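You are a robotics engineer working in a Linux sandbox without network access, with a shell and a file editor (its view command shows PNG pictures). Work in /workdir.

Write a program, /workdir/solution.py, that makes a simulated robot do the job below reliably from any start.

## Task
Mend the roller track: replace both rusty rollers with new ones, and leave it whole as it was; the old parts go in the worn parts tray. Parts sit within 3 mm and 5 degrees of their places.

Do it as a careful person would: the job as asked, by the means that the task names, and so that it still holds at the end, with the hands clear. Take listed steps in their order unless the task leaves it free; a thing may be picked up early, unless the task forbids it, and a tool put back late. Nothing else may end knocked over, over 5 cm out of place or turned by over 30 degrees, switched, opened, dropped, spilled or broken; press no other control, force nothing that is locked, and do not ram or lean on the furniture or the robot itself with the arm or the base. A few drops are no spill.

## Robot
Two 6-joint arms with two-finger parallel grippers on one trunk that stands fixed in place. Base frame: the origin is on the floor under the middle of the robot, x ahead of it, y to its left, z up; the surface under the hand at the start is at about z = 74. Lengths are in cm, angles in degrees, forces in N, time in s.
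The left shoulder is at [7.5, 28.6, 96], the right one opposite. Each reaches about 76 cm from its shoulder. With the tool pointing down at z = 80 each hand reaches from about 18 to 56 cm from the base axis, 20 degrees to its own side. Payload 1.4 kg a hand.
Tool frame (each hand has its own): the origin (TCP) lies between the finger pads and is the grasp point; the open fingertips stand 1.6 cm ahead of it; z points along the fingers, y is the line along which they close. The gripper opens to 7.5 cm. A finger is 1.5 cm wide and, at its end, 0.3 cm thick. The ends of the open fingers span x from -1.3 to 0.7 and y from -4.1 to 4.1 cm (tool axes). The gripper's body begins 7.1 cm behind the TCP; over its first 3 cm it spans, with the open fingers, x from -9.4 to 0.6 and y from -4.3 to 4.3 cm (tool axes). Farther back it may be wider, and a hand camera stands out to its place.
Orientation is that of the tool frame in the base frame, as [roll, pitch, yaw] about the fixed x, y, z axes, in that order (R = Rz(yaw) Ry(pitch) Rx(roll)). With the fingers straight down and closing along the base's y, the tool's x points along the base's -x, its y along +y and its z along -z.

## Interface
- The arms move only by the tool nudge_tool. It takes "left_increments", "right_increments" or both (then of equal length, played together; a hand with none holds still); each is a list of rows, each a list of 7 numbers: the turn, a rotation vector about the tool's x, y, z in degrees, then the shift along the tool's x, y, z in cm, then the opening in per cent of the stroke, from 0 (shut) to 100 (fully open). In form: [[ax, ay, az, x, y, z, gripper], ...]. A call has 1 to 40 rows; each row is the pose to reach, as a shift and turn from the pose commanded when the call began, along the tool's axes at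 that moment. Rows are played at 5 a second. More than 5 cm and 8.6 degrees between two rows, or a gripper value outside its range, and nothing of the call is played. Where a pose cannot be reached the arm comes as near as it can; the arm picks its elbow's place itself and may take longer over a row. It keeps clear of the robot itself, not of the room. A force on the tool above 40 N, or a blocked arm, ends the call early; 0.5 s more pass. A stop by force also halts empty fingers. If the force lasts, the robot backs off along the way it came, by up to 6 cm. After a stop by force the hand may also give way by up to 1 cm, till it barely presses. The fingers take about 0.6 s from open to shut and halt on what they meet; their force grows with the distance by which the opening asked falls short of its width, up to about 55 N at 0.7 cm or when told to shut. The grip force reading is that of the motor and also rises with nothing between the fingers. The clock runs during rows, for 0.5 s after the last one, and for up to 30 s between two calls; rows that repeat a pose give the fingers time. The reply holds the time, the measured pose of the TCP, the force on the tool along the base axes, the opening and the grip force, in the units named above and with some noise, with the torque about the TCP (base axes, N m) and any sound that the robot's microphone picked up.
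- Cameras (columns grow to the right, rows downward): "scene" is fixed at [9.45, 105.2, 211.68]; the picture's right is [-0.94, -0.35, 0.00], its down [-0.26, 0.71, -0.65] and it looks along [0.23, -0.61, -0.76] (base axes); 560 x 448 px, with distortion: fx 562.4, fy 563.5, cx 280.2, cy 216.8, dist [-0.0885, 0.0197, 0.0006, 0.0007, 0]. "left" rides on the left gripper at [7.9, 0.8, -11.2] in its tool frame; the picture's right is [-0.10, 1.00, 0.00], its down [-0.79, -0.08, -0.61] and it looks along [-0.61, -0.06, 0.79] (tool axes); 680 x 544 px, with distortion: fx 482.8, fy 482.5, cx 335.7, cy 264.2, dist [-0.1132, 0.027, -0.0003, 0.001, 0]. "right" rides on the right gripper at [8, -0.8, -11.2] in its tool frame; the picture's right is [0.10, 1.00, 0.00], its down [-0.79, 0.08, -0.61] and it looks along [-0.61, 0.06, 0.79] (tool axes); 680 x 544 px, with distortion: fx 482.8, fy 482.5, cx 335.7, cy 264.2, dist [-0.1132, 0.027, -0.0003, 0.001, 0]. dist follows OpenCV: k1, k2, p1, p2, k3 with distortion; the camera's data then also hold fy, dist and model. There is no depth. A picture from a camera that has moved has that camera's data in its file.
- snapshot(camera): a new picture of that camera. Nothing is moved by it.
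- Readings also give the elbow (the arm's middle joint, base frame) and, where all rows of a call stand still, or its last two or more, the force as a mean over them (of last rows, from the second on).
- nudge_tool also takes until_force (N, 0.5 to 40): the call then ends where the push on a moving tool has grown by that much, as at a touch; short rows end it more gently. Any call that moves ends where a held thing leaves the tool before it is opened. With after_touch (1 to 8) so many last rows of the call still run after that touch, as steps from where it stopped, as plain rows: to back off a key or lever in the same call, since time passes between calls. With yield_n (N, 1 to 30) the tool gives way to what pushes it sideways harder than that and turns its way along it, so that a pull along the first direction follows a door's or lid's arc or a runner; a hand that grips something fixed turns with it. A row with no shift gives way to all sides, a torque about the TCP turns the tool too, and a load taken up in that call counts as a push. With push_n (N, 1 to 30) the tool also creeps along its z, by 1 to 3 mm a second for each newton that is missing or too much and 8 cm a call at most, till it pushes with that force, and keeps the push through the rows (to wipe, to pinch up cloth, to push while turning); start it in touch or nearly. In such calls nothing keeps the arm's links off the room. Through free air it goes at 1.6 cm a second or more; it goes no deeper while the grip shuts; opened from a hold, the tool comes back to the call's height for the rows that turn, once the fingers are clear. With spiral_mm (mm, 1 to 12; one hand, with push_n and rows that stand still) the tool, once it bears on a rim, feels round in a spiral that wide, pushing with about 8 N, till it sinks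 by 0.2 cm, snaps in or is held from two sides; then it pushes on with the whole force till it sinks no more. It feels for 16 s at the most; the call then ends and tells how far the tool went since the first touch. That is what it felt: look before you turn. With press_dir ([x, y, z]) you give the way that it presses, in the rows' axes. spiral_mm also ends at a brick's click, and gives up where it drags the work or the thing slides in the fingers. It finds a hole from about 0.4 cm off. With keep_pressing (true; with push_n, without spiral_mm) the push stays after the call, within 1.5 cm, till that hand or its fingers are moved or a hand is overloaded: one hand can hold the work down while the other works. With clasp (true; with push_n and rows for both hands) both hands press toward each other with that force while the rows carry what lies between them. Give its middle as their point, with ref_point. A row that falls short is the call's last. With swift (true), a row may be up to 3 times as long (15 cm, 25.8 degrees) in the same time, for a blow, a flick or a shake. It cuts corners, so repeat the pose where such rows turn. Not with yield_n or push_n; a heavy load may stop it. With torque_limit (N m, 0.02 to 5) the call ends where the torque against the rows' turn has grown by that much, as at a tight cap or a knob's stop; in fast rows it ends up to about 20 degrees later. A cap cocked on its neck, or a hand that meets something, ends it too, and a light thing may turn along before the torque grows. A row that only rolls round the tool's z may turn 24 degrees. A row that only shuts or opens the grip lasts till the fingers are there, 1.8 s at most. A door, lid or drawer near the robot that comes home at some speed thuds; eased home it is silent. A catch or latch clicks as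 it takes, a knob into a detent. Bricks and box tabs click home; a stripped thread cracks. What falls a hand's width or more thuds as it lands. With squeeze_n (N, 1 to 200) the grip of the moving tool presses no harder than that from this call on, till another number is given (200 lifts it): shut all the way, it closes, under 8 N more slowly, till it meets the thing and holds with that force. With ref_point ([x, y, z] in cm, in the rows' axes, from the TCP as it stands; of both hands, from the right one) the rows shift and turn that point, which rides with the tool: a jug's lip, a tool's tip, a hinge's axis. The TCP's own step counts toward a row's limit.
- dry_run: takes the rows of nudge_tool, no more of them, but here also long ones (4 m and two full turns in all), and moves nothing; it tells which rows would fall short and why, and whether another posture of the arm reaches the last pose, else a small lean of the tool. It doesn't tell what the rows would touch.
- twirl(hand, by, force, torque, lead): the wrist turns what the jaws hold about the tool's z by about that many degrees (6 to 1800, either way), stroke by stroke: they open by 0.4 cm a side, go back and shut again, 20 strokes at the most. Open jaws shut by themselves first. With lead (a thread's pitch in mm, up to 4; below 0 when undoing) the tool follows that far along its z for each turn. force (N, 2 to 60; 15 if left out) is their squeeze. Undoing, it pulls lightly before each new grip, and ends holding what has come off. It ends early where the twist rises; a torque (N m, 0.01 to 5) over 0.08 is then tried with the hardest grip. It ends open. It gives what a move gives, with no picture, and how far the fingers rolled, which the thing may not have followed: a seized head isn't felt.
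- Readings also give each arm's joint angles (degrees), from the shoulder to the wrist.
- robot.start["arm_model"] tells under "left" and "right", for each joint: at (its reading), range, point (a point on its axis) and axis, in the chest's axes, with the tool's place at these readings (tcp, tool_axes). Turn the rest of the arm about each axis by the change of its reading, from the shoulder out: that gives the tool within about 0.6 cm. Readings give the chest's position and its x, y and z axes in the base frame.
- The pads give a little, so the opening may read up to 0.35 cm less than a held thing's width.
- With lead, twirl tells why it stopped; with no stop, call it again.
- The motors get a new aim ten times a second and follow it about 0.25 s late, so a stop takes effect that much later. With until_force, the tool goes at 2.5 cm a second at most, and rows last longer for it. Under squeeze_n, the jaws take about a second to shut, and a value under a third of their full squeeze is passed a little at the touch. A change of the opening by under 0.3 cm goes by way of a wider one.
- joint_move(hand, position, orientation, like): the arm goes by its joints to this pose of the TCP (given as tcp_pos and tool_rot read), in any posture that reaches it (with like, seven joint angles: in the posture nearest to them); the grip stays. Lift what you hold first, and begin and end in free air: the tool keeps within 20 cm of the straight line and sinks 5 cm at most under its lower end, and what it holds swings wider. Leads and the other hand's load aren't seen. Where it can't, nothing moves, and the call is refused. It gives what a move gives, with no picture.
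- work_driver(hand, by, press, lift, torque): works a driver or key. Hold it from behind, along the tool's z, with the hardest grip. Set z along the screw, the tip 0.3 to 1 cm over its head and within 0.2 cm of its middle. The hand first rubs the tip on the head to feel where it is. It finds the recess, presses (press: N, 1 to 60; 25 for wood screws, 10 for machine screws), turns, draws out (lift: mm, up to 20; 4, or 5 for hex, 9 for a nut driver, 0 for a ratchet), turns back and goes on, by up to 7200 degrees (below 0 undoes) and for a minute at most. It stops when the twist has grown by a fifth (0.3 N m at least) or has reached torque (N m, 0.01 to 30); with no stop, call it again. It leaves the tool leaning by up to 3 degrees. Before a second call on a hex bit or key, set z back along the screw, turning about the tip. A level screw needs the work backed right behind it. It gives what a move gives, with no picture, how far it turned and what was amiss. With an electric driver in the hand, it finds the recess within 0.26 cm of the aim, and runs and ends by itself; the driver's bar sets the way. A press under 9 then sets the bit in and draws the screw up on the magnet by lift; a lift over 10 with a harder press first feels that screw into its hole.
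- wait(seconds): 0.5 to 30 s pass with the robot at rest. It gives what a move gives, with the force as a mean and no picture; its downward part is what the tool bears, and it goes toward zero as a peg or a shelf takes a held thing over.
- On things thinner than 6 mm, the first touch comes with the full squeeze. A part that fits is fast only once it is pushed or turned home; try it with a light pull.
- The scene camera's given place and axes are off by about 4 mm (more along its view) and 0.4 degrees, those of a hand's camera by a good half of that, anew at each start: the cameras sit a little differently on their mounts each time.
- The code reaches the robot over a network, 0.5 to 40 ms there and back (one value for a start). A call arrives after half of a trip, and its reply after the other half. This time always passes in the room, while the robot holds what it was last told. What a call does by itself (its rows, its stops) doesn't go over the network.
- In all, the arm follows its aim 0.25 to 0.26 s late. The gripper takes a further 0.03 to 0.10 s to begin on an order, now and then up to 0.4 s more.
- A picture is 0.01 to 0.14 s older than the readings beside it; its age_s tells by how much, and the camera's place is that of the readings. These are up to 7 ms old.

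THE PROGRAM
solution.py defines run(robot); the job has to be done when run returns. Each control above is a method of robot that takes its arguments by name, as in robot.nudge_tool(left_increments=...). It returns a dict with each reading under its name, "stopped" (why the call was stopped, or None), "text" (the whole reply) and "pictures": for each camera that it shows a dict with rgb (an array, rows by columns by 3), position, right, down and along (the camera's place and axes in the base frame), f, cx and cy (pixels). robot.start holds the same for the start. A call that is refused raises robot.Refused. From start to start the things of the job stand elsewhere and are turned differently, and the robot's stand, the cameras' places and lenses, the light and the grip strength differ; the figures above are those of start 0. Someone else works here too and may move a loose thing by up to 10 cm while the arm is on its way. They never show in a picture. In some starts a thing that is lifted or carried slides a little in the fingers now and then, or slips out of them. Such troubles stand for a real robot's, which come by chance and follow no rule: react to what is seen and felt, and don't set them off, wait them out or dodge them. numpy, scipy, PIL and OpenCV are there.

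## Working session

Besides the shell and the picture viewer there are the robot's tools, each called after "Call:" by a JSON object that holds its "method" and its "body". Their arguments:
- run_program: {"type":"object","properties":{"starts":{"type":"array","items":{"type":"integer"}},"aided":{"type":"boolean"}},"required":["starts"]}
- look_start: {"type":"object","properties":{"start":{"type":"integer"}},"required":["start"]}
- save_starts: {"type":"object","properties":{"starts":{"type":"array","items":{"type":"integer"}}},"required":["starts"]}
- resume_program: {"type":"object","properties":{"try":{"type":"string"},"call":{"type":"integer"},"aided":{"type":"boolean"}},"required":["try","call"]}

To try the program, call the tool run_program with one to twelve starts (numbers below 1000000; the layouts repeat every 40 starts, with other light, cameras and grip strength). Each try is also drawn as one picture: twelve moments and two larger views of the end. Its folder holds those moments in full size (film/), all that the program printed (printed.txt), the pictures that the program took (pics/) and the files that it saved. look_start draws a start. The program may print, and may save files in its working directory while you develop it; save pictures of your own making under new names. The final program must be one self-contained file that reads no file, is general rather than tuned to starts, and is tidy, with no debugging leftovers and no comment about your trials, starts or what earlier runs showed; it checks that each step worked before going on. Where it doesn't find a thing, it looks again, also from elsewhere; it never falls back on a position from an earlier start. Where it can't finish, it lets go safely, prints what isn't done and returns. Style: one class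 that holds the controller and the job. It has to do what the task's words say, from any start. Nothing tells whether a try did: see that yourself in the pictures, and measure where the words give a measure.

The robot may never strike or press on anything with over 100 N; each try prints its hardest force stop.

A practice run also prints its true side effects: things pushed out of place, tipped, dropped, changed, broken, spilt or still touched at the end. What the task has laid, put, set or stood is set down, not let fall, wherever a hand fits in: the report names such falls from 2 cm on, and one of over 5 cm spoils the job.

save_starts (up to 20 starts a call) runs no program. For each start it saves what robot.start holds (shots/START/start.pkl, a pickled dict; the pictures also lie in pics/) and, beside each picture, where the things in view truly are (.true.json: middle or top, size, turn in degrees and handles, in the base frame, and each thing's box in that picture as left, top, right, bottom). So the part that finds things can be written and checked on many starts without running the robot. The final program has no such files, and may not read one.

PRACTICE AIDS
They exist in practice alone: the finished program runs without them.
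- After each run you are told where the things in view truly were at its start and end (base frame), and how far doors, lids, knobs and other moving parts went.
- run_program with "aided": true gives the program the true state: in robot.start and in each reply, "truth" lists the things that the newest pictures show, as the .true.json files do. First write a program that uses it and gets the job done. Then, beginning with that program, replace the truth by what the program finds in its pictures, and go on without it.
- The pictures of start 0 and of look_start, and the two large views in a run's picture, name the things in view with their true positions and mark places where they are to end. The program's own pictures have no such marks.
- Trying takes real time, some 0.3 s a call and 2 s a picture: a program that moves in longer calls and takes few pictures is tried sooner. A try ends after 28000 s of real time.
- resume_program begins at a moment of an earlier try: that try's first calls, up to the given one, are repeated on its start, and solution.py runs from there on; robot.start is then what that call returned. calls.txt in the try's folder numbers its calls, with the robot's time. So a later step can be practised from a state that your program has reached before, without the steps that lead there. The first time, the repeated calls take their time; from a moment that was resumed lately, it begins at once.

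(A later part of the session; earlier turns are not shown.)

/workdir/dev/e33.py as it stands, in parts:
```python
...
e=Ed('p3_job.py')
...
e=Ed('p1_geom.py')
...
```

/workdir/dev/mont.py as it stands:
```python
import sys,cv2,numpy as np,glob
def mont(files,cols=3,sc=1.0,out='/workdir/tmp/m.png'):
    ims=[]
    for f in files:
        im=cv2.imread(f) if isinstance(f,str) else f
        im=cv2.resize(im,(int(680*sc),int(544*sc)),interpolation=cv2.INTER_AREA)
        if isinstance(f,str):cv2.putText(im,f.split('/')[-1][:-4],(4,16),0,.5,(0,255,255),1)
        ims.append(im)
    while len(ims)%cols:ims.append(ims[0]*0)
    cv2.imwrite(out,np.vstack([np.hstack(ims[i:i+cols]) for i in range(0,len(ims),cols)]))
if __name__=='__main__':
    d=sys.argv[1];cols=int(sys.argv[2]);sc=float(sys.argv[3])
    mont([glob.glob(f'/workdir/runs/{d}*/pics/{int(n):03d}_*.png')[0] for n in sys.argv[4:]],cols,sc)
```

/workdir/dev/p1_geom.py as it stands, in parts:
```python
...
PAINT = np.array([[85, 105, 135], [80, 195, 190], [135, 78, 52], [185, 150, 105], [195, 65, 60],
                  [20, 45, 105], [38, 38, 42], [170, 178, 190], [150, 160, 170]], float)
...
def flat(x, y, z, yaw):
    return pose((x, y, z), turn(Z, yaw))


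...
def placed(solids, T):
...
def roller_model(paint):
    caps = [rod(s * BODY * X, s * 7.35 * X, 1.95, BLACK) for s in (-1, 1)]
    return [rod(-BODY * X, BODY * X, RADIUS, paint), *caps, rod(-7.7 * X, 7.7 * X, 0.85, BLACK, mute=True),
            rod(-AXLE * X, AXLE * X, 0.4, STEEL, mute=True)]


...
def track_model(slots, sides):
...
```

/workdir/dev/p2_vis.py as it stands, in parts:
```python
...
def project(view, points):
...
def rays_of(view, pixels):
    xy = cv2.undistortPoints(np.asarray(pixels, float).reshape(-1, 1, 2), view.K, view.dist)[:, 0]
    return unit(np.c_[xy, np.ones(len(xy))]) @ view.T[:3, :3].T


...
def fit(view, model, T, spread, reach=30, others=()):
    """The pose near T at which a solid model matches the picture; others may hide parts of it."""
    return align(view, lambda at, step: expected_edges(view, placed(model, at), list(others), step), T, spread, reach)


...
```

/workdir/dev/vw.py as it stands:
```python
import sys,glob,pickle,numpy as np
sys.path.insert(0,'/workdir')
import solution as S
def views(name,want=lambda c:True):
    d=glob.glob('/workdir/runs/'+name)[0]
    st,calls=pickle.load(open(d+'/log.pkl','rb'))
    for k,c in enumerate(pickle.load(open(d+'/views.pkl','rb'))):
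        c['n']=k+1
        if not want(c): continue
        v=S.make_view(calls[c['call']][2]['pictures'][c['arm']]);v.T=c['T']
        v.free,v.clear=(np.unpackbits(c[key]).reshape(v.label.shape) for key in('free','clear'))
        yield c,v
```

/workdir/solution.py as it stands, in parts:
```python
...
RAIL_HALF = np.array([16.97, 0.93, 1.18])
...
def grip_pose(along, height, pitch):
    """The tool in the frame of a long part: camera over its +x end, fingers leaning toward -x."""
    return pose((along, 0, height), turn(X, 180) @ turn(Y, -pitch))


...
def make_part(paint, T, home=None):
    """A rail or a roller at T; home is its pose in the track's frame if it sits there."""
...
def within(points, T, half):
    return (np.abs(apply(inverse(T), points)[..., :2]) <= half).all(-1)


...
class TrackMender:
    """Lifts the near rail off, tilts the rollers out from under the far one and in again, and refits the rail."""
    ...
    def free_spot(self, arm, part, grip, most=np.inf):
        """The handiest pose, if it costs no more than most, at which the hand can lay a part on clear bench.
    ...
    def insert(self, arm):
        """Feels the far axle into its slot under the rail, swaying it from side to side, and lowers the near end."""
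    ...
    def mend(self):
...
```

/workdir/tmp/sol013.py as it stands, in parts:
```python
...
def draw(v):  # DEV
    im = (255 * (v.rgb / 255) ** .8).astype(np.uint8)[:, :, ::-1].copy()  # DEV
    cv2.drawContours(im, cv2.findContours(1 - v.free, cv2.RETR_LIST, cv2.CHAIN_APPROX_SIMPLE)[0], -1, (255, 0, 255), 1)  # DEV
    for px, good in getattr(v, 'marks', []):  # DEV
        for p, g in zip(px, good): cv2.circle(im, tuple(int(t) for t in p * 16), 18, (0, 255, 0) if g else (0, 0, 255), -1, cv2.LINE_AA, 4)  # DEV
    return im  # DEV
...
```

Call:
{"method": "run_program", "body": {"starts": [38,18,32,14,30,17,33,4]}}

```text
start 38: the program ran to its end; ended at 482 s after 216 calls; force stops 0; side effects: none; picture: runs/015_start38/film.png
truly, at the start (base frame, cm): track frame middle [31.8, 2.4, 77.0], turned -92.0 degrees; track roller middle [32.3, 15.6, 77.8], turned -92.0 degrees; track roller middle [20.1, 33.4, 76.8], turned 0.0 degrees; track roller middle [31.8, 2.4, 77.8], turned -92.0 degrees; track roller middle [26.7, 33.4, 76.8], turned 0.0 degrees; track roller middle [31.3, -10.8, 77.8], turned -92.0 degrees; guide rail middle [23.0, 2.8, 79.8], turned -92.0 degrees; guide rail middle [40.6, 2.1, 79.8], turned -92.0 degrees; rusty roller middle [32.1, 9.0, 77.8], turned -92.0 degrees; rusty roller middle [31.5, -4.2, 77.8], turned -92.0 degrees; worn parts tray top [32.3, -34.4, 74.4], turned -96.0 degrees; roller rest middle [30.1, 33.4, 75.6], turned 0.0 degrees; leaflet middle [60.3, -4.6, 87.3], turned -93.0 degrees; worn parts tray middle [32.3, -34.4, 76.0], turned -96.0 degrees
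truly, at the end (base frame, cm): track frame middle [31.8, 2.4, 77.0], turned -92.0 degrees; track roller middle [32.3, 15.6, 77.8], turned -92.0 degrees; track roller middle [32.1, 9.0, 77.8], turned 88.0 degrees; track roller middle [31.8, 2.4, 77.8], turned -92.0 degrees; track roller middle [31.6, -4.2, 77.8], turned -92.0 degrees; track roller middle [31.3, -10.8, 77.8], turned -92.0 degrees; guide rail middle [23.0, 2.8, 79.8], turned -92.0 degrees; guide rail middle [40.6, 2.1, 79.8], turned -92.0 degrees; rusty roller middle [31.0, -38.2, 76.4], turned -96.0 degrees; rusty roller middle [31.9, -31.3, 76.4], turned -96.0 degrees; worn parts tray top [32.3, -34.4, 74.4], turned -96.0 degrees; roller rest middle [30.0, 33.4, 75.6], turned 0.0 degrees; worn parts tray middle [32.3, -34.4, 76.0], turned -96.0 degrees
Trouble: a new roller was not found
Trouble: there is no room to lay a part down
Trouble: there is no room to lay a part down
Trouble: a new roller was not found
The track is mended and the rusty rollers are in the tray.
END 481.6 78 4

start 18: the program ran to its end; ended at 387 s after 190 calls; force stops 0; side effects: none; picture: runs/015_start18/film.png
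truly, at the start (base frame, cm): track frame middle [31.3, -5.2, 77.0], turned -98.0 degrees; track roller middle [33.0, 7.9, 77.8], turned -98.0 degrees; track roller middle [25.0, 30.8, 76.8], turned -4.0 degrees; track roller middle [31.3, -5.2, 77.8], turned -98.0 degrees; track roller middle [31.5, 30.3, 76.8], turned -4.0 degrees; track roller middle [29.5, -18.3, 77.8], turned -98.0 degrees; guide rail middle [22.5, -4.1, 79.8], turned -98.0 degrees; guide rail middle [40.1, -6.4, 79.8], turned -98.0 degrees; rusty roller middle [32.1, 1.3, 77.8], turned -98.0 degrees; rusty roller middle [30.4, -11.8, 77.8], turned -98.0 degrees; worn parts tray top [32.4, -40.4, 74.4], turned -84.0 degrees; roller rest middle [34.9, 30.1, 75.6], turned -4.0 degrees; worn parts tray middle [32.4, -40.4, 76.0], turned -84.0 degrees; leaflet middle [63.7, 0.1, 87.3], turned -83.0 degrees
truly, at the end (base frame, cm): track frame middle [31.3, -5.2, 77.0], turned -98.0 degrees; track roller middle [33.0, 7.9, 77.8], turned -98.0 degrees; track roller middle [32.2, 1.3, 77.8], turned -98.0 degrees; track roller middle [31.3, -5.2, 77.8], turned -98.0 degrees; track roller middle [30.5, -11.8, 77.8], turned -98.0 degrees; track roller middle [29.6, -18.2, 77.8], turned -98.0 degrees; guide rail middle [22.5, -4.1, 79.8], turned -98.0 degrees; guide rail middle [40.1, -6.4, 79.8], turned -98.0 degrees; rusty roller middle [32.4, -44.1, 76.4], turned -83.0 degrees; rusty roller middle [31.7, -37.0, 76.4], turned -83.0 degrees; worn parts tray top [32.4, -40.4, 74.4], turned -84.0 degrees; worn parts tray middle [32.4, -40.4, 76.0], turned -84.0 degrees; roller rest middle [34.7, 30.1, 75.6], turned -4.0 degrees
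The track is mended and the rusty rollers are in the tray.
END 386.6 58 0

start 32: the program ran to its end; ended at 467 s after 180 calls; force stops 0; side effects: none; picture: runs/015_start32/film.png
truly, at the start (base frame, cm): track frame middle [38.3, -10.2, 77.0], turned -74.0 degrees; track roller middle [34.7, 2.5, 77.8], turned -74.0 degrees; track roller middle [31.1, 25.0, 76.8], turned -10.0 degrees; track roller middle [38.3, -10.2, 77.8], turned -74.0 degrees; track roller middle [37.6, 23.8, 76.8], turned -10.0 degrees; track roller middle [41.9, -23.0, 77.8], turned -74.0 degrees; guide rail middle [29.8, -12.6, 79.8], turned -74.0 degrees; guide rail middle [46.8, -7.9, 79.8], turned -74.0 degrees; rusty roller middle [36.5, -3.9, 77.8], turned -74.0 degrees; rusty roller middle [40.1, -16.6, 77.8], turned -74.0 degrees; worn parts tray top [32.5, -48.5, 74.4], turned -61.0 degrees; roller rest middle [40.9, 23.2, 75.6], turned -10.0 degrees; worn parts tray middle [32.5, -48.5, 76.0], turned -61.0 degrees; leaflet middle [64.7, -22.3, 87.3], turned -92.0 degrees
truly, at the end (base frame, cm): track frame middle [38.3, -10.2, 77.0], turned -74.0 degrees; track roller middle [34.7, 2.4, 77.8], turned -74.0 degrees; track roller middle [31.1, 25.0, 76.8], turned -10.0 degrees; track roller middle [38.3, -10.3, 77.8], turned -74.0 degrees; track roller middle [37.6, 23.8, 76.8], turned -10.0 degrees; track roller middle [41.9, -23.0, 77.8], turned -74.0 degrees; guide rail middle [51.8, -44.9, 75.2], turned 107.0 degrees; guide rail middle [46.8, -7.9, 79.8], turned -74.0 degrees; rusty roller middle [33.9, -52.1, 76.4], turned -60.0 degrees; rusty roller middle [30.4, -46.0, 76.4], turned -60.0 degrees; worn parts tray top [32.5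, -48.5, 74.4], turned -61.0 degrees; worn parts tray middle [32.5, -48.5, 76.0], turned -61.0 degrees; roller rest middle [40.9, 23.2, 75.6], turned -10.0 degrees
Trouble: the right hand has lost its part
Trouble: there is no room to lay a part down
Trouble: there is no room to lay a part down
Trouble: there is no room to lay a part down
Trouble: there is no room to lay a part down
Trouble: there is no room to lay a part down
Trouble: there is no room to lay a part down
Trouble: there is no room to lay a part down
Trouble: there is no room to lay a part down
Trouble: there is no room to lay a part down
Trouble: there is no room to lay a part down
Trouble: there is no room to lay a part down
Not done: slot 2 is empty; slot 4 is empty; the near rail is off
END 466.7 65 12

start 14: the program ran to its end; ended at 302 s after 155 calls; force stops 0; side effects: none; picture: runs/015_start14/film.png
truly, at the start (base frame, cm): track frame middle [50.6, -3.5, 77.0], turned -93.0 degrees; track roller middle [51.1, 9.7, 77.8], turned -93.0 degrees; track roller middle [44.3, 37.1, 76.8], turned -15.0 degrees; track roller middle [50.6, -3.5, 77.8], turned -93.0 degrees; track roller middle [50.7, 35.4, 76.8], turned -15.0 degrees; track roller middle [50.0, -16.7, 77.8], turned -93.0 degrees; guide rail middle [41.7, -3.1, 79.8], turned -93.0 degrees; guide rail middle [59.4, -3.9, 79.8], turned -93.0 degrees; rusty roller middle [50.8, 3.1, 77.8], turned -93.0 degrees; rusty roller middle [50.3, -10.1, 77.8], turned -93.0 degrees; worn parts tray top [49.0, -39.0, 74.4], turned -99.0 degrees; roller rest middle [54.0, 34.5, 75.6], turned -15.0 degrees; worn parts tray middle [49.0, -39.0, 76.0], turned -99.0 degrees
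truly, at the end (base frame, cm): track frame middle [50.6, -3.5, 77.0], turned -93.0 degrees; track roller middle [51.1, 9.6, 77.8], turned -93.0 degrees; track roller middle [50.3, -10.1, 77.8], turned 87.0 degrees; track roller middle [50.5, -3.5, 77.8], turned -93.0 degrees; track roller middle [50.9, 3.2, 77.8], turned -93.0 degrees; track roller middle [50.0, -16.7, 77.8], turned -93.0 degrees; guide rail middle [41.7, -3.1, 79.8], turned -92.0 degrees; guide rail middle [59.4, -3.9, 79.8], turned -93.0 degrees; rusty roller middle [47.3, -42.8, 76.4], turned -98.0 degrees; rusty roller middle [48.7, -36.2, 76.4], turned -99.0 degrees; worn parts tray top [49.0, -39.0, 74.4], turned -99.0 degrees; worn parts tray middle [49.0, -39.0, 76.0], turned -99.0 degrees; roller rest middle [53.3, 34.6, 75.6], turned -15.0 degrees
The track is mended and the rusty rollers are in the tray.
END 301.6 45 0

start 30: the program ran to its end; ended at 513 s after 233 calls; force stops 0; side effects: none; picture: runs/015_start30/film.png
truly, at the start (base frame, cm): track frame middle [35.8, -10.7, 77.0], turned -55.0 degrees; track roller middle [28.3, 0.1, 77.8], turned -55.0 degrees; track roller middle [24.1, 20.5, 76.8], turned 10.0 degrees; track roller middle [35.8, -10.7, 77.8], turned -55.0 degrees; track roller middle [30.6, 21.7, 76.8], turned 10.0 degrees; track roller middle [43.3, -21.5, 77.8], turned -55.0 degrees; guide rail middle [28.5, -15.8, 79.8], turned -55.0 degrees; guide rail middle [43.1, -5.6, 79.8], turned -55.0 degrees; rusty roller middle [32.0, -5.3, 77.8], turned -55.0 degrees; rusty roller middle [39.6, -16.1, 77.8], turned -55.0 degrees; worn parts tray top [37.6, -47.0, 74.4], turned -119.0 degrees; roller rest middle [33.9,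 22.3, 75.6], turned 10.0 degrees; worn parts tray middle [37.6, -47.0, 76.0], turned -119.0 degrees; leaflet middle [72.1, -11.8, 87.3], turned -92.0 degrees
truly, at the end (base frame, cm): track frame middle [35.8, -10.7, 77.0], turned -55.0 degrees; track roller middle [28.3, 0.1, 77.8], turned -55.0 degrees; track roller middle [32.1, -5.2, 77.8], turned 125.0 degrees; track roller middle [35.8, -10.7, 77.8], turned -55.0 degrees; track roller middle [39.6, -16.1, 77.8], turned 125.0 degrees; track roller middle [43.4, -21.6, 77.8], turned -55.0 degrees; guide rail middle [28.5, -15.8, 79.8], turned -55.0 degrees; guide rail middle [43.1, -5.6, 79.8], turned -55.0 degrees; rusty roller middle [35.3, -50.4, 76.4], turned -117.0 degrees; rusty roller middle [38.4, -44.5, 76.4], turned -117.0 degrees; worn parts tray top [37.6, -47.0, 74.4], turned -119.0 degrees; worn parts tray middle [37.6, -47.0, 76.0], turned -119.0 degrees; roller rest middle [33.6, 22.2, 75.6], turned 10.0 degrees
Trouble: a new roller was not found
Trouble: a new roller was not found
The track is mended and the rusty rollers are in the tray.
END 513.3 76 2

start 17: the program ran to its end; ended at 264 s after 140 calls; force stops 0; side effects: none; picture: runs/015_start17/film.png
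truly, at the start (base frame, cm): track frame middle [41.7, -4.0, 77.0], turned -103.0 degrees; track roller middle [44.6, 8.9, 77.8], turned -103.0 degrees; track roller middle [27.4, 30.6, 76.8], turned 33.0 degrees; track roller middle [41.7, -4.0, 77.8], turned -103.0 degrees; track roller middle [32.9, 34.2, 76.8], turned 33.0 degrees; track roller middle [38.8, -16.9, 77.8], turned -103.0 degrees; guide rail middle [33.1, -2.0, 79.8], turned -103.0 degrees; guide rail middle [50.3, -5.9, 79.8], turned -103.0 degrees; rusty roller middle [43.1, 2.4, 77.8], turned -103.0 degrees; rusty roller middle [40.2, -10.4, 77.8], turned -103.0 degrees; worn parts tray top [41.9, -38.1, 74.4], turned -121.0 degrees; roller rest middle [35.7, 36.0, 75.6], turned 33.0 degrees; worn parts tray middle [41.9, -38.1, 76.0], turned -121.0 degrees; leaflet middle [68.0, -1.3, 87.3], turned -94.0 degrees
truly, at the end (base frame, cm): track frame middle [41.7, -4.0, 77.0], turned -103.0 degrees; track roller middle [44.6, 8.8, 77.8], turned -103.0 degrees; track roller middle [43.2, 2.4, 77.8], turned 77.0 degrees; track roller middle [41.7, -4.0, 77.8], turned -103.0 degrees; track roller middle [40.3, -10.4, 77.8], turned 77.0 degrees; track roller middle [38.8, -16.9, 77.8], turned -103.0 degrees; guide rail middle [33.1, -2.0, 79.8], turned -103.0 degrees; guide rail middle [50.3, -5.9, 79.8], turned -103.0 degrees; rusty roller middle [39.5, -41.5, 76.4], turned -120.0 degrees; rusty roller middle [42.6, -35.3, 76.4], turned -120.0 degrees; worn parts tray top [41.9, -38.1, 74.4], turned -121.0 degrees; roller rest middle [35.6, 35.9, 75.6], turned 33.0 degrees; worn parts tray middle [41.9, -38.1, 76.0], turned -121.0 degrees
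The track is mended and the rusty rollers are in the tray.
END 263.9 41 0

start 33: the program ran to its end; ended at 382 s after 193 calls; force stops 0; side effects: none; picture: runs/015_start33/film.png
truly, at the start (base frame, cm): track frame middle [51.3, -7.6, 77.0], turned -82.0 degrees; track roller middle [49.4, 5.5, 77.8], turned -82.0 degrees; track roller middle [41.3, 22.7, 76.8], turned -1.0 degrees; track roller middle [51.3, -7.6, 77.8], turned -82.0 degrees; track roller middle [47.9, 22.6, 76.8], turned -1.0 degrees; track roller middle [53.3, -20.7, 77.8], turned -82.0 degrees; guide rail middle [42.6, -8.9, 79.8], turned -82.0 degrees; guide rail middle [60.1, -6.3, 79.8], turned -82.0 degrees; rusty roller middle [50.4, -1.1, 77.8], turned -82.0 degrees; rusty roller middle [52.3, -14.1, 77.8], turned -82.0 degrees; worn parts tray top [58.7, -40.7, 74.4], turned -100.0 degrees; roller rest middle [51.3, 22.6, 75.6], turned -1.0 degrees
truly, at the end (base frame, cm): track frame middle [51.3, -7.6, 77.0], turned -82.0 degrees; track roller middle [49.4, 5.5, 77.8], turned -81.0 degrees; track roller middle [52.2, -14.1, 77.8], turned -81.0 degrees; track roller middle [51.4, -7.6, 77.8], turned -82.0 degrees; track roller middle [50.4, -1.1, 77.8], turned 99.0 degrees; track roller middle [53.3, -20.7, 77.8], turned -82.0 degrees; guide rail middle [42.6, -8.9, 79.8], turned -82.0 degrees; guide rail middle [60.1, -6.3, 79.8], turned -82.0 degrees; rusty roller middle [56.9, -44.4, 76.4], turned -99.0 degrees; rusty roller middle [58.5, -37.5, 76.4], turned -99.0 degrees; worn parts tray top [58.7, -40.7, 74.4], turned -100.0 degrees; roller rest middle [51.0, 22.6, 75.6], turned -1.0 degrees; worn parts tray middle [58.7, -40.7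, 76.0], turned -100.0 degrees
Trouble: the roller does not come free
Trouble: the track is not where it was
The track is mended and the rusty rollers are in the tray.
END 382.1 58 2

start 4: the program ran to its end; ended at 351 s after 172 calls; force stops 0; side effects: none; picture: runs/015_start4/film.png
truly, at the start (base frame, cm): track frame middle [44.2, -17.9, 77.0], turned -107.0 degrees; track roller middle [48.0, -5.3, 77.8], turned -107.0 degrees; track roller middle [25.4, 19.7, 76.8], turned -8.0 degrees; track roller middle [44.2, -17.9, 77.8], turned -107.0 degrees; track roller middle [32.0, 18.8, 76.8], turned -8.0 degrees; track roller middle [40.4, -30.5, 77.8], turned -107.0 degrees; guide rail middle [35.7, -15.3, 79.8], turned -107.0 degrees; guide rail middle [52.7, -20.5, 79.8], turned -107.0 degrees; rusty roller middle [46.1, -11.6, 77.8], turned -107.0 degrees; rusty roller middle [42.3, -24.2, 77.8], turned -107.0 degrees; worn parts tray top [52.8, -50.1, 74.4], turned -74.0 degrees; roller rest middle [35.3, 18.3, 75.6], turned -8.0 degrees; worn parts tray middle [52.8, -50.1, 76.0], turned -74.0 degrees; leaflet middle [71.0, -13.6, 87.3], turned -87.0 degrees
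truly, at the end (base frame, cm): track frame middle [44.2, -17.9, 77.0], turned -107.0 degrees; track roller middle [48.0, -5.2, 77.8], turned -107.0 degrees; track roller middle [46.2, -11.6, 77.8], turned -107.0 degrees; track roller middle [44.2, -17.8, 77.8], turned -107.0 degrees; track roller middle [42.4, -24.2, 77.8], turned -107.0 degrees; track roller middle [40.4, -30.5, 77.8], turned -107.0 degrees; guide rail middle [35.7, -15.3, 79.8], turned -107.0 degrees; guide rail middle [52.7, -20.5, 79.8], turned -107.0 degrees; rusty roller middle [53.5, -53.4, 76.4], turned -75.0 degrees; rusty roller middle [52.0, -46.8, 76.4], turned -72.0 degrees; worn parts tray top [52.8, -50.1, 74.4], turned -74.0 degrees; roller rest middle [35.1, 18.2, 75.6], turned -8.0 degrees; worn parts tray middle [52.8, -50.1, 76.0], turned -74.0 degrees
Trouble: there is no room to lay a part down
The track is mended and the rusty rollers are in the tray.
END 350.9 53 1
```

```bash
cd /workdir/dev; python3 sm.py 015; for s in 38 30; do echo == $s; grep -E "search|PICK|TROUBLE|spot|option|LAY" /workdir/runs/015_start$s/dev.txt | cut -c1-110 | sed -n '8,60p' | awk '!/None/ || ++k<5'; done
```

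```text
015_start4  rT20[pop](lay 0,-17) rR30 rR30 rS30+=? !there is no room to lay a part down!  lS30(lay -12,-23) rS20+= rT14.[snap].
015_start14  rT20[pop](lay 0,-16) rR35 rR30 lS30(lay -26,-17) rS35+= lS30+= rT20.[snap].
015_start17  rT20[pop](lay -0,-15) rR30 rR30 lS30+= lS20+= rT0xx.[snap].
015_start18  lT20[pop](lay -5,18) rR12 rR12 lS35+ STOPPED 173.7 [ 30.63 -11.28  78.76] [6.74 0.1  4.76] 7 row 8 (row 8: the arm would meet the robot's body; short by 0.6 cm and 2.0 degrees)=+ STOPPED 195.8 [ 30.64 -11.29  78.61] [6.75 0.11 4.61] 7 row 9 (row 9: the arm would meet the robot's body; short by 0.4 cm and 1.0 degrees)=+=+=+= lS12+= lT20x...[snap].[pop]
015_start30  rT20[pop](lay 36,-1) rR30 rR30 lS30(lay -3,21) rS35+=????????????? !a new roller was not found! ????????????? !a new roller was not found!  lS20+= rT20x.[snap].
015_start32  rT20[pop] !the right hand has lost its part!  rT20[snap][pop](lay 36,2) rR30 rR30 !there is no room to lay a part down!  !there is no room to lay a part down!  !there is no room to lay a part down!  !there is no room to lay a part down!  !there is no room to lay a part down!  !there is no room to lay a part down!  !there is no room to lay a part down!  !there is no room to lay a part down!  !there is no room to lay a part down!  !there is no room to lay a part down!  !there is no room to lay a part down! 
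015_start33  rT20[pop](lay 4,-17) rR30 rR30 lS30(lay -30,-13) rS30+= lS35x(3.9)x(4.6) !the roller does not come free!  !the track is not where it was! (lay -29,-12) rS30+= rT20.[snap].
015_start38  rT14[pop](lay 0,16) rR12 rR12? lS12+=????????????? !a new roller was not found!  !there is no room to lay a part down!  !there is no room to lay a part down! ????????????? !a new roller was not found!  lS20+= rT14..[snap].
== 38
  spot 13.874408989315429 [47.5   2.5  75.18] -92.30889894032532 [ 0.21 16.04]
  spot 13.874408989315429 [47.5   2.5  75.18] -92.30889894032532 [ 0.21 16.04]
LAY [ 0.21 16.04  1.18] 0.0
PICK right 2 [31.75  9.96 77.8 ] 177.6911010596747 [0.  0.  0.3] -12.000000000000002
search the tray 14 [ 30.99 -33.55] [ 31.  -33.5  74. ]
PICK right 2 [31.22 -3.23 77.8 ] 177.6911010596747 [0.  0.  0.3] -12.000000000000002
search the tray 18 [ 31.  -33.5] [ 31.  -33.5  74. ]
search a new roller 19 [36. 28.] None
search a new roller 20 (28, 33) [26.22 34.98 76.61]
option 3 left 9.65
PICK left 7 [26.22 34.98 76.61] -89.57301164781917 [0.  0.  0.7] -12.000000000000002
search a new roller 28 [26.22 34.98] None
search a new roller 29 (28, 33) None
search a new roller 30 (46, 33) None
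TROUBLE a new roller was not found
search a new roller 41 [26.22 34.98] [19.44 35.1  76.45]
option 1 left 2.8150114205421684
TROUBLE there is no room to lay a part down
search a new roller 45 [26.22 34.98] [19.07 34.94 76.52]
option 1 left 1.1007046810864247
TROUBLE there is no room to lay a part down
TROUBLE a new roller was not found
search a new roller 62 [26.22 34.98] [19.45 35.15 76.41]
option 1 left 3.0189004098879995
PICK left 7 [19.45 35.15 76.41] 90.0579794241674 [0.  0.  0.7] -20.0
search the rail 70 [47.47  2.97] [47.57  2.91 75.33]
PICK right 1 [47.57  2.91 75.33] -92.48728732901648 [3.7 0.  0.9] -14.0
search the track 76 [31.48  3.36] [31.48  3.36 74.  ]
== 30
  spot 24.005022474239052 [ 55.5  -40.5   75.18] 125.22929489356335 [36.04 -1.33]
LAY [36.04 -1.33  1.18] 180.0
PICK right 2 [32.  -4.9 77.8] -144.77070510643665 [0.  0.  0.3] -29.999999999999996
search the tray 14 [ 36.8 -47.4] [ 37. -47.  74.]
PICK right 2 [ 39.61 -15.69  77.8 ] -144.77070510643665 [0.  0.  0.3] -29.999999999999996
search the tray 18 [ 36.9  -47.19] [ 37.  -46.5  74. ]
search a new roller 19 [36. 28.] [30.74 22.35 76.44]
option 3 right 2.4330741941869007
  spot 13.793564200401306 [51.  4. 76.] 150.0 [-2.91 20.66]
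PICK left 7 [30.74 22.35 76.44] 100.10424103344852 [0.  0.  0.3] -29.999999999999996
  spot 13.793564200401306 [51.  4. 76.] 150.0 [-2.91 20.66]
  spot 13.793564200401306 [51.  4. 76.] 150.0 [-2.91 20.66]
LAY [-2.91 20.66  2.  ] 204.77070510643665
search a stray roller 23 [50.73  4.14] [50.67  4.89 75.98]
option 3 right -5.091771435984477
PICK right 7 [50.67  4.89 75.98] 150.11911945954822 [2.  0.  0.3] -35.0
search a new roller 31 [24.22 21.02] None
search a new roller 32 (28, 11) [24.01 20.98 76.64]
search a new roller 33 [24.01 20.98] None
search a new roller 34 (28, 33) [24.14 21.31 76.49]
search a new roller 35 [24.14 21.31] None
search a new roller 36 (46, 11) None
TROUBLE a new roller was not found
search a new roller 47 (28, 11) [24.13 20.85 76.78]
TROUBLE a new roller was not found
search a new roller 60 [24.22 21.02] [23.8  21.45 76.57]
option 1 left 10.35
PICK left 7 [23.8  21.45 76.57] 99.9570243347043 [0.  0.  0.7] -20.0
search the rail 68 [ 55.76 -40.81] [ 55.75 -40.42  74.83]
PICK right 1 [ 55.75 -40.42  74.83] 125.66266726452038 [3.7 0.  0.9] -20.0
search the track 76 [ 35.8  -10.29] [ 35.8  -10.29  74.  ]
```

```bash
cd /workdir/dev; python3 - <<'E'
from mont import mont
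mont(['/workdir/runs/015_start38/v%03d.jpg'%n for n in(19,28,29)]+['/workdir/runs/015_start30/v%03d.jpg'%n for n in(31,33,32)],3,0.8)
E
grep -E "  part (19|28|29) " /workdir/runs/015_start38/dev.txt | cut -c1-130; grep -E "  part (31|33) " /workdir/runs/015_start30/dev.txt | cut -c1-130
```

```text
  part 19 [31.94 16.84 77.32] [-0.06  0.34  0.72  0.12  2.05  1.32] sup 0.88 71 [0.05 0.07 0.21 0.01 0.88 0.36]
  part 19 [56.78 16.42 75.86] [-0.22  0.92 -0.74 -0.66 -4.72  6.56] sup 0.45 84 [0.46 0.09 0.39 0.01 0.8  0.38]
  part 19 [65.68 15.61 77.45] [ 0.18  2.11  0.85 -0.7  -2.44  1.93] sup 0.44 81 [0.52 0.05 0.36 0.01 0.65 0.28]
  part 19 [30.16  2.84 76.  ] [-2.34 -0.16 -0.6   0.09  1.33  0.81] sup 0.83 30 [0.37 0.48 0.7  0.01 3.05 2.16]
  part 19 [40.35 17.27 77.08] [ 3.35  1.27  0.48 -0.08 -0.84  2.06] sup 0.40 38 [0.34 0.18 0.57 0.01 2.42 0.75]
  part 19 [ 67.3  -22.54  76.86] [-1.7  -0.54  0.26 -2.63 -4.13  1.54] sup 0.64 44 [0.96 0.26 0.49 0.01 1.1  0.58]
  part 19 [26.78 16.77 76.5 ] [ 0.28  0.27 -0.1  -0.03 -0.21  1.9 ] sup 0.83 25 [0.28 0.2  0.61 0.01 3.58 1.24]
  part 19 [52.43 -4.8  76.92] [-1.07 -1.3   0.32 -1.33 -1.31  3.4 ] sup 0.32 45 [0.68 0.07 0.49 0.01 0.76 0.41]
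  part 19 [55.8  16.17 77.22] [ 4.3   0.67  0.62 -0.17  1.29 -0.36] sup 0.45 65 [0.52 0.26 0.48 0.01 1.   0.51]
  part 19 [39.04  3.32 77.33] [ 1.54  0.82  0.73 -0.36 -4.47  2.43] sup 0.41 38 [0.45 0.42 0.58 0.01 2.5  1.97]
  part 28 [32.19 16.97 76.21] [-0.31 -0.03 -0.39 -0.04 -0.27  2.21] sup 0.95 41 [0.55 0.2  0.64 0.01 1.43 0.53]
  part 28 [48.16 13.15 76.39] [-0.34 -1.85 -0.21 -1.51  0.16 -0.41] sup 0.50 20 [0.39 0.85 0.55 0.01 2.18 3.23]
  part 28 [48.71  9.09 76.5 ] [ 0.71 -0.41 -0.1  -1.35  0.13  0.69] sup 0.37 7 [1.3  0.89 0.57 0.01 2.37 3.36]
  part 28 [64.28 -4.51 77.82] [ 0.78 -2.01  1.22 -1.57  4.32  3.13] sup 0.77 17 [1.23 0.84 0.47 0.01 2.19 3.46]
  part 28 [35.91 16.77 76.06] [-1.59  0.27 -0.54 -0.1  -1.83 -4.77] sup 0.34 21 [0.6  0.2  0.71 0.01 3.68 0.91]
  part 28 [50.61 13.57 76.27] [-0.89 -0.43 -0.33  0.58 -0.52 -1.54] sup 0.67 24 [0.28 0.88 0.57 0.01 2.4  3.1 ]
  part 29 [64.96 -7.92 76.18] [-0.04  1.08 -0.42 -2.02 -3.79  1.68] sup 0.48 67 [0.8  0.11 0.35 0.01 0.73 0.47]
  part 29 [31.49 16.79 76.07] [-1.51  0.29 -0.53 -0.03 -0.17  1.83] sup 0.96 22 [1.3  0.28 0.76 0.01 3.67 1.4 ]
  part 29 [60.83 -5.29 77.23] [  1.33   1.21   0.63  -4.71 -10.83  -0.45] sup 0.55 78 [0.68 0.15 0.33 0.01 0.68 0.39]
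  part 29 [50.36  0.39 75.05] [-1.64  2.89 -1.55  1.85  2.26  4.74] sup 0.51 32 [0.86 0.11 0.48 0.01 3.43 0.9 ]
  part 29 [18.67 34.97 76.56] [-0.83 -0.03 -0.04 -0.07 -0.02 -2.31] sup 0.42 50 [0.02 0.07 0.15 0.01 2.24 1.05]
  part 29 [39.38 17.39 76.42] [ 0.88  0.89 -0.18 -0.02 -0.13  0.61] sup 0.35 18 [0.65 0.27 0.7  0.01 3.62 1.73]
  part 29 [28.98 17.02 76.35] [ 0.98  0.02 -0.25 -0.01 -0.06  1.24] sup 0.37 41 [0.34 0.18 0.49 0.01 1.1  0.63]
  part 29 [47.94  4.36 75.78] [-0.56  2.86 -0.82 -0.42 -0.31  0.53] sup 0.75 50 [0.84 0.3  0.51 0.01 3.09 1.73]
  part 31 [23.9  20.9  74.87] [-0.1  -0.6  -1.73 -4.49 -0.79 -2.57] sup 0.55 95 [0.05 0.06 0.18 0.01 1.08 0.43]
  part 31 [24.74 15.46 75.1 ] [-0.26 -1.04 -1.5  -4.72 -0.9  -1.85] sup 0.35 48 [0.09 0.09 0.22 0.01 1.3  0.54]
  part 33 [23.81 21.06 75.15] [-0.19 -0.44 -1.45 -3.92 -0.7  -1.87] sup 0.57 101 [0.04 0.06 0.16 0.01 1.08 0.44]
  part 33 [24.36 16.45 75.85] [ -0.64  -0.05  -0.75 -10.95  -1.9   -3.82] sup 0.34 41 [0.11 0.09 0.22 0.01 1.8  0.81]
```

View /workdir/tmp/m.png

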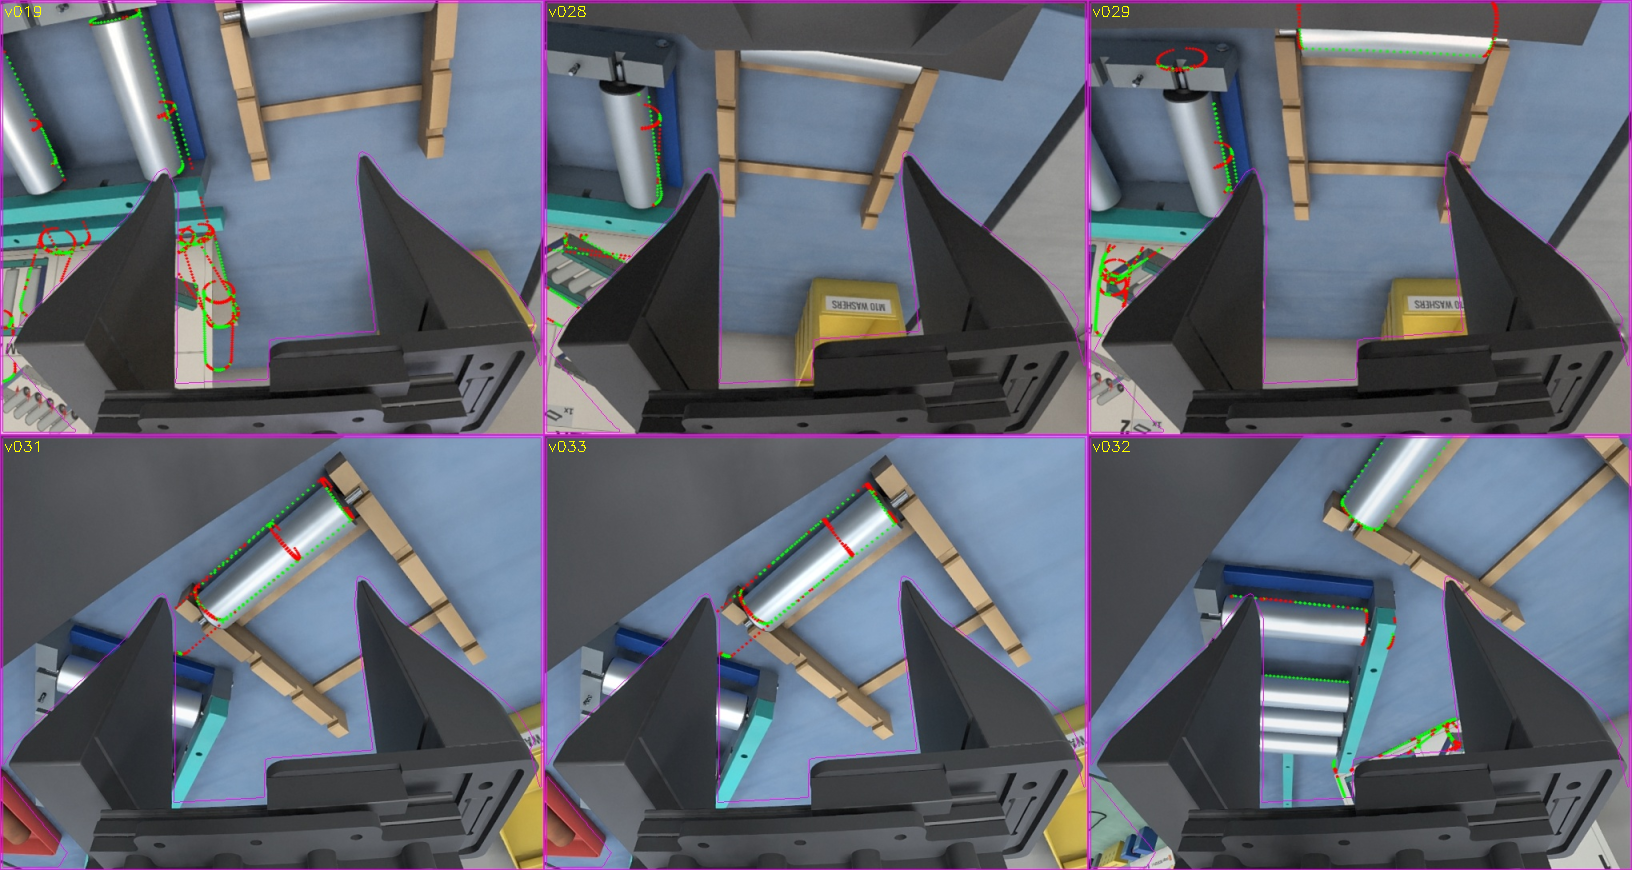

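```bash
cd /workdir/dev; cat > t40.py <<'E'
import sys,time,numpy as np,cv2
from vw import views,S
from mont import mont
S.log=lambda *a:None
ims=[]
for run,ns,p,yaw in(('015_start30',(31,33),(24.1,21,76.6),100),):
  for c,v in views(run,lambda c:c['n'] in ns):
    sc=S.placed(S.track_model(c['slots'],c['rails']),c['track'])
    rng=np.random.default_rng(0);fits=[]
    for k in range(40):
        T=S.flat(*(p+rng.normal(0,.5,3)),yaw+rng.normal(0,2))
        v.marks=[]
        f=S.fit(v,S.roller_model(7),T,np.array([1.3,1.3,.8,.01,4,4]),32 if k%2 else 12,sc);f.marks=v.marks;f.k=k;fits.append(f)
    fits.sort(key=S.merit,reverse=True)
    for f in fits[:40:4]: print(run,c['n'],f.k%2,f.T[:3,3].round(1),'%.2f %d'%(f.support,f.count))
    v.marks=fits[0].marks;im=S.draw(v)
    p_=S.project(v,fits[0].T[:3,3]).astype(int);x0=np.clip(p_[0]-170,0,340);y0=np.clip(p_[1]-136,0,272)
    ims.append(im[y0:y0+272,x0:x0+340])
    v.marks=[];ims.append(S.draw(v)[y0:y0+272,x0:x0+340]);ims.append(S.PAINT[v.label][...,::-1].astype(np.uint8)[y0:y0+272,x0:x0+340])
mont(ims[:3],3,0.9)
E
python3 t40.py
```

```text
015_start30 31 0 [23.9 21.2 76.6] 0.86 148
015_start30 31 0 [23.9 21.2 76.6] 0.84 146
015_start30 31 0 [23.9 21.2 76.6] 0.83 144
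015_start30 31 1 [23.9 20.9 74.8] 0.57 99
015_start30 31 0 [23.3 21.6 77.5] 0.54 94
015_start30 31 1 [23.9 20.9 74.8] 0.53 92
015_start30 31 1 [23.9 20.9 74.8] 0.50 87
015_start30 31 1 [22.9 21.6 77. ] 0.45 76
015_start30 31 0 [24.3 21.5 77.4] 0.42 73
015_start30 31 0 [24.3 21.4 77.2] 0.40 70
015_start30 33 0 [23.9 21.3 76.6] 0.86 148
015_start30 33 0 [23.9 21.3 76.6] 0.85 147
015_start30 33 0 [23.9 21.3 76.5] 0.84 146
015_start30 33 0 [23.9 21.3 76.6] 0.74 131
015_start30 33 0 [23.8 21.  75.1] 0.61 95
015_start30 33 1 [23.8 21.1 75.2] 0.56 99
015_start30 33 1 [23.3 21.4 76.6] 0.52 90
015_start30 33 1 [22.7 21.6 77.3] 0.45 77
015_start30 33 1 [22.9 21.5 77.1] 0.42 72
015_start30 33 1 [22.7 21.6 77.4] 0.41 70
```

View /workdir/tmp/m.png

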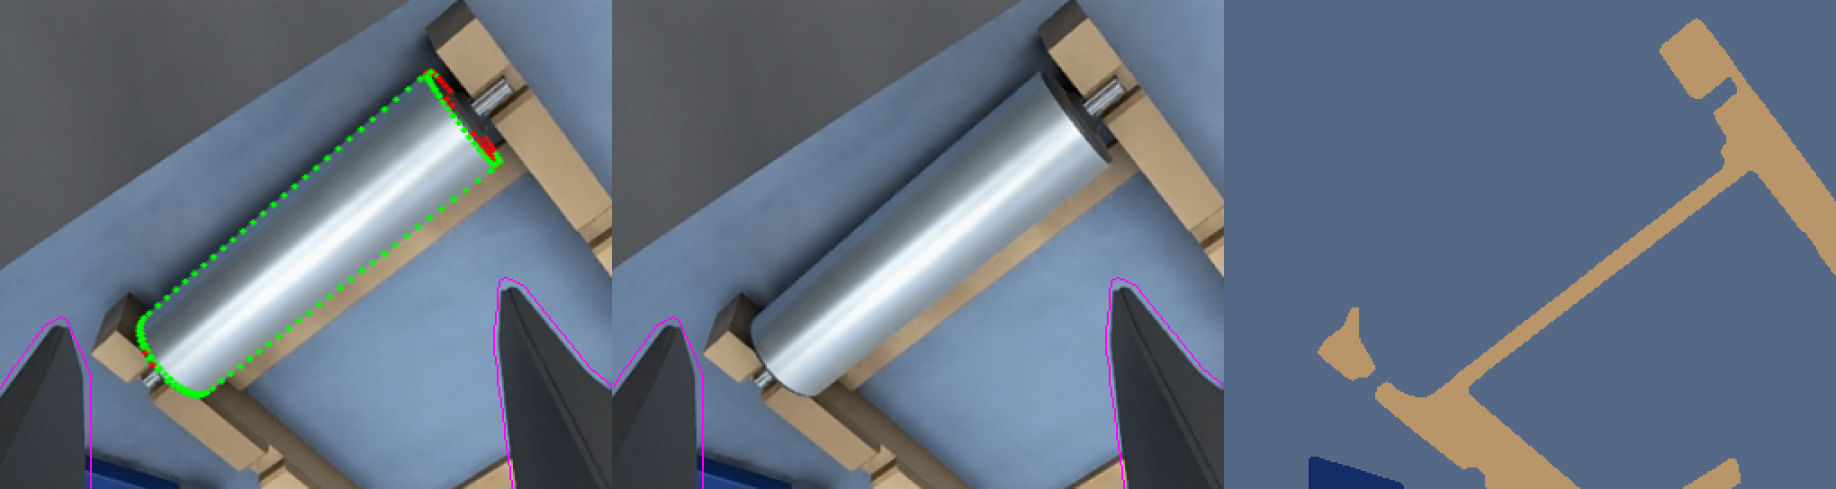

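```bash
cd /workdir/dev; cat > t41.py <<'E'
import numpy as np
from vw import views,S
P={('015_start38',28):[(330,70),(560,97)],('015_start38',29):[(280,36),(600,55)],('015_start30',31):[(60,250),(400,25)],('015_start30',32):[(60,230),(210,10)]}
for (run,n),px in P.items():
  for c,v in views(run,lambda c:c['n']==n):
    r=S.rays_of(v,px);e=v.T[:3,3]
    print(run,n,e.round(1),[(e+r*((z-e[2])/r[:,2:]))[:,0].round(1) for z in(84,86,88,77)])
E
python3 t41.py; grep -E "search|PICK|TROUBLE|spot|option|LAY|scene" /workdir/runs/015_start32/dev.txt | cut -c1-110 | sed -n '14,30p'; grep -E "search|PICK|TROUBLE|spot|option|LAY|scene" /workdir/runs/015_start4/dev.txt | cut -c1-110 | sed -n '14,32p'
```

```text
015_start38 28 [  5.7  30.8 107.2] [array([16.8, 16.3]), array([15.8, 15.4]), array([14.9, 14.5]), array([20.1, 19.5])]
015_start38 29 [  7.3  31.  106.9] [array([16.3, 16.4]), array([15.5, 15.6]), array([14.7, 14.8]), array([19. , 19.2])]
015_start30 31 [ 11.5  28.6 106.5] [array([16.7, 16.8]), array([16.3, 16.3]), array([15.8, 15.9]), array([18.4, 18.5])]
015_start30 32 [ 13.3  25.2 107.2] [array([14.9, 14.8]), array([14.8, 14.7]), array([14.7, 14.5]), array([15.4, 15.2])]
LAY [36.12  2.38  1.18] 180.0
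PICK right 2 [36.27 -4.48 77.8 ] -164.47764693982714 [0.  0.  0.3] -29.999999999999996
search the tray 17 [ 31.68 -50.18] [ 31.5 -49.5  74. ]
PICK right 2 [ 39.8 -17.2  77.8] -164.47764693982714 [0.  0.  0.3] -29.999999999999996
search the tray 21 [ 31.75 -49.93] [ 31.5 -49.5  74. ]
search a new roller 22 [36. 28.] [37.41 23.55 76.28]
option 3 right -10.815005351874303
  scene [ 0.41 -0.34 -0.81 -0.17 -0.01  0.37] sup 0.59 635
TROUBLE there is no room to lay a part down
search a new roller 26 [36. 28.] [37.25 23.33 76.01]
option 3 right -9.896854859376289
  scene [ 0.23 -0.5  -0.66 -0.18 -0.07  0.46] sup 0.61 663
TROUBLE there is no room to lay a part down
search a new roller 30 [36. 28.] [37.3  23.56 76.23]
option 3 right -10.405430639386624
  scene [ 0.27 -0.46 -0.69 -0.18 -0.05  0.45] sup 0.60 649
TROUBLE there is no room to lay a part down
search the tray 12 [ 52.28 -51.06] [ 52.5 -50.5  74. ]
PICK right 2 [ 42.   -24.49  77.8 ] 163.46514578768515 [0.  0.  0.3] -29.999999999999996
search the tray 16 [ 52.74 -51.25] [ 52.5 -50.5  74. ]
search a new roller 17 [36. 28.] [31.21 18.42 76.3 ]
search a new roller 18 [31.21 18.42] [31.26 18.59 76.45]
option 3 right 12.0
PICK right 7 [31.26 18.59 76.45] -97.64597044482268 [0.  0.  0.3] -29.999999999999996
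search a new roller 26 [31.26 18.59] None
search a new roller 27 (28, 11) [24.64 19.14 75.91]
search a new roller 28 [24.64 19.14] [24.68 19.57 76.6 ]
option 1 right 0.0971385928465921
  scene [ 0.21  0.96  0.54  0.04  0.1  -0.24] sup 0.57 752
TROUBLE there is no room to lay a part down
search a new roller 32 [31.26 18.59] [24.85 19.32 76.69]
option 1 right 0.4429002556406022
  scene [ 0.21  0.99  0.53  0.05  0.09 -0.24] sup 0.57 751
  spot 27.6751953125 [25.5  0.  76. ] 59.99999999999999 [-12.18 -22.78]
PICK left 7 [24.85 19.32 76.69] 81.91464121624676 [0.  0.  0.3] -29.999999999999996
  spot 27.6751953125 [25.5  0.  76. ] 59.99999999999999 [-12.18 -22.78]
```

```bash
cd /workdir/dev; cp ../solution.py /workdir/tmp/sol015.py; cat > replay.py <<'E'
import sys,glob,pickle,numpy as np,time,os,importlib
sys.path.insert(0,'/workdir/tmp');sys.path.insert(0,'/workdir')
class Stop(Exception): pass
def replay(run,mod,stop):
    """replays till stop(log args) is true; returns the mender"""
    os.chdir('/workdir/tmp');S=importlib.import_module(mod);S.flush=lambda:None
    st,calls=pickle.load(open('/workdir/runs/'+run+'/log.pkl','rb'));it=iter(calls)
    class R:
        calls=();start=st;Refused=ZeroDivisionError
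        def __getattr__(s,name):
            def f(**kw):
                n,k2,r=next(it);assert n==name,(n,name);return r
            return f
    def log(*a):
        if stop(a): raise Stop
    S.log=lambda *a:None
    m=S.TrackMender(R());S.log=log
    try: m.mend()
    except Stop: pass
    S.log=lambda *a:None;m.robot=None
    return m
if __name__=='__main__':
    for run in sys.argv[2:]:
        m=replay(run,sys.argv[1],lambda a:a[0]=='TROUBLE' and 'no room' in str(a[1]))
        pickle.dump(m.__dict__,open('/workdir/tmp/state_'+run+'.pkl','wb'))
E
python3 replay.py sol015 015_start32 015_start4 & python3 replay.py sol015 015_start38; wait; cat > t42.py <<'E'
import sys,pickle,numpy as np,cv2,time
sys.path.insert(0,'/workdir')
import solution as S
S.log=lambda *a:print(*a)
ims=[]
for run in('015_start32','015_start4','015_start38'):
    m=S.TrackMender.__new__(S.TrackMender);m.__dict__.update(pickle.load(open('/workdir/tmp/state_'+run+'.pkl','rb')))
    im=np.dstack([m.bench*160]*3).astype(np.uint8)
    im[S.within(S.GRID,m.track,(18.5,11.9))]=(150,150,0);im[S.within(S.GRID,m.tray,S.TRAY_HALF+1.5)]=(0,0,200);im[S.within(S.GRID,m.loose_rail.T,S.RAIL_HALF[:2]+.5)]=(255,255,0)
    r0=m.room
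    def room(arm,tools,op,rise=0):
        r=r0(arm,tools,op,rise)
        if rise==10:
            i,j=((tools[0][:2,3]-[10,-75])/.5).astype(int);im[i,j]=(0,255,0) if r>4 else (255,0,255)
        return r
    m.room=room;t0=time.time()
    print(m.free_spot(m.left,S.make_part(7,np.eye(4)),S.grip_pose(0,.3,30)) is not None,time.time()-t0)
    ims.append(cv2.resize(im[::-1,::-1][30:],None,fx=3,fy=3,interpolation=0))
cv2.imwrite('/workdir/tmp/m.png',np.vstack(ims))
E
python3 t42.py
```

```text
Trouble: a new roller was not found
Trouble: there is no room to lay a part down
Trouble: the right hand has lost its part
Trouble: there is no room to lay a part down
Trouble: there is no room to lay a part down
False 1.8788931369781494
  spot 27.691431617736818 [25.5  0.  76. ] 59.99999999999999 [-12.18 -22.78]
True 3.3711180686950684
False 0.4416539669036865
```

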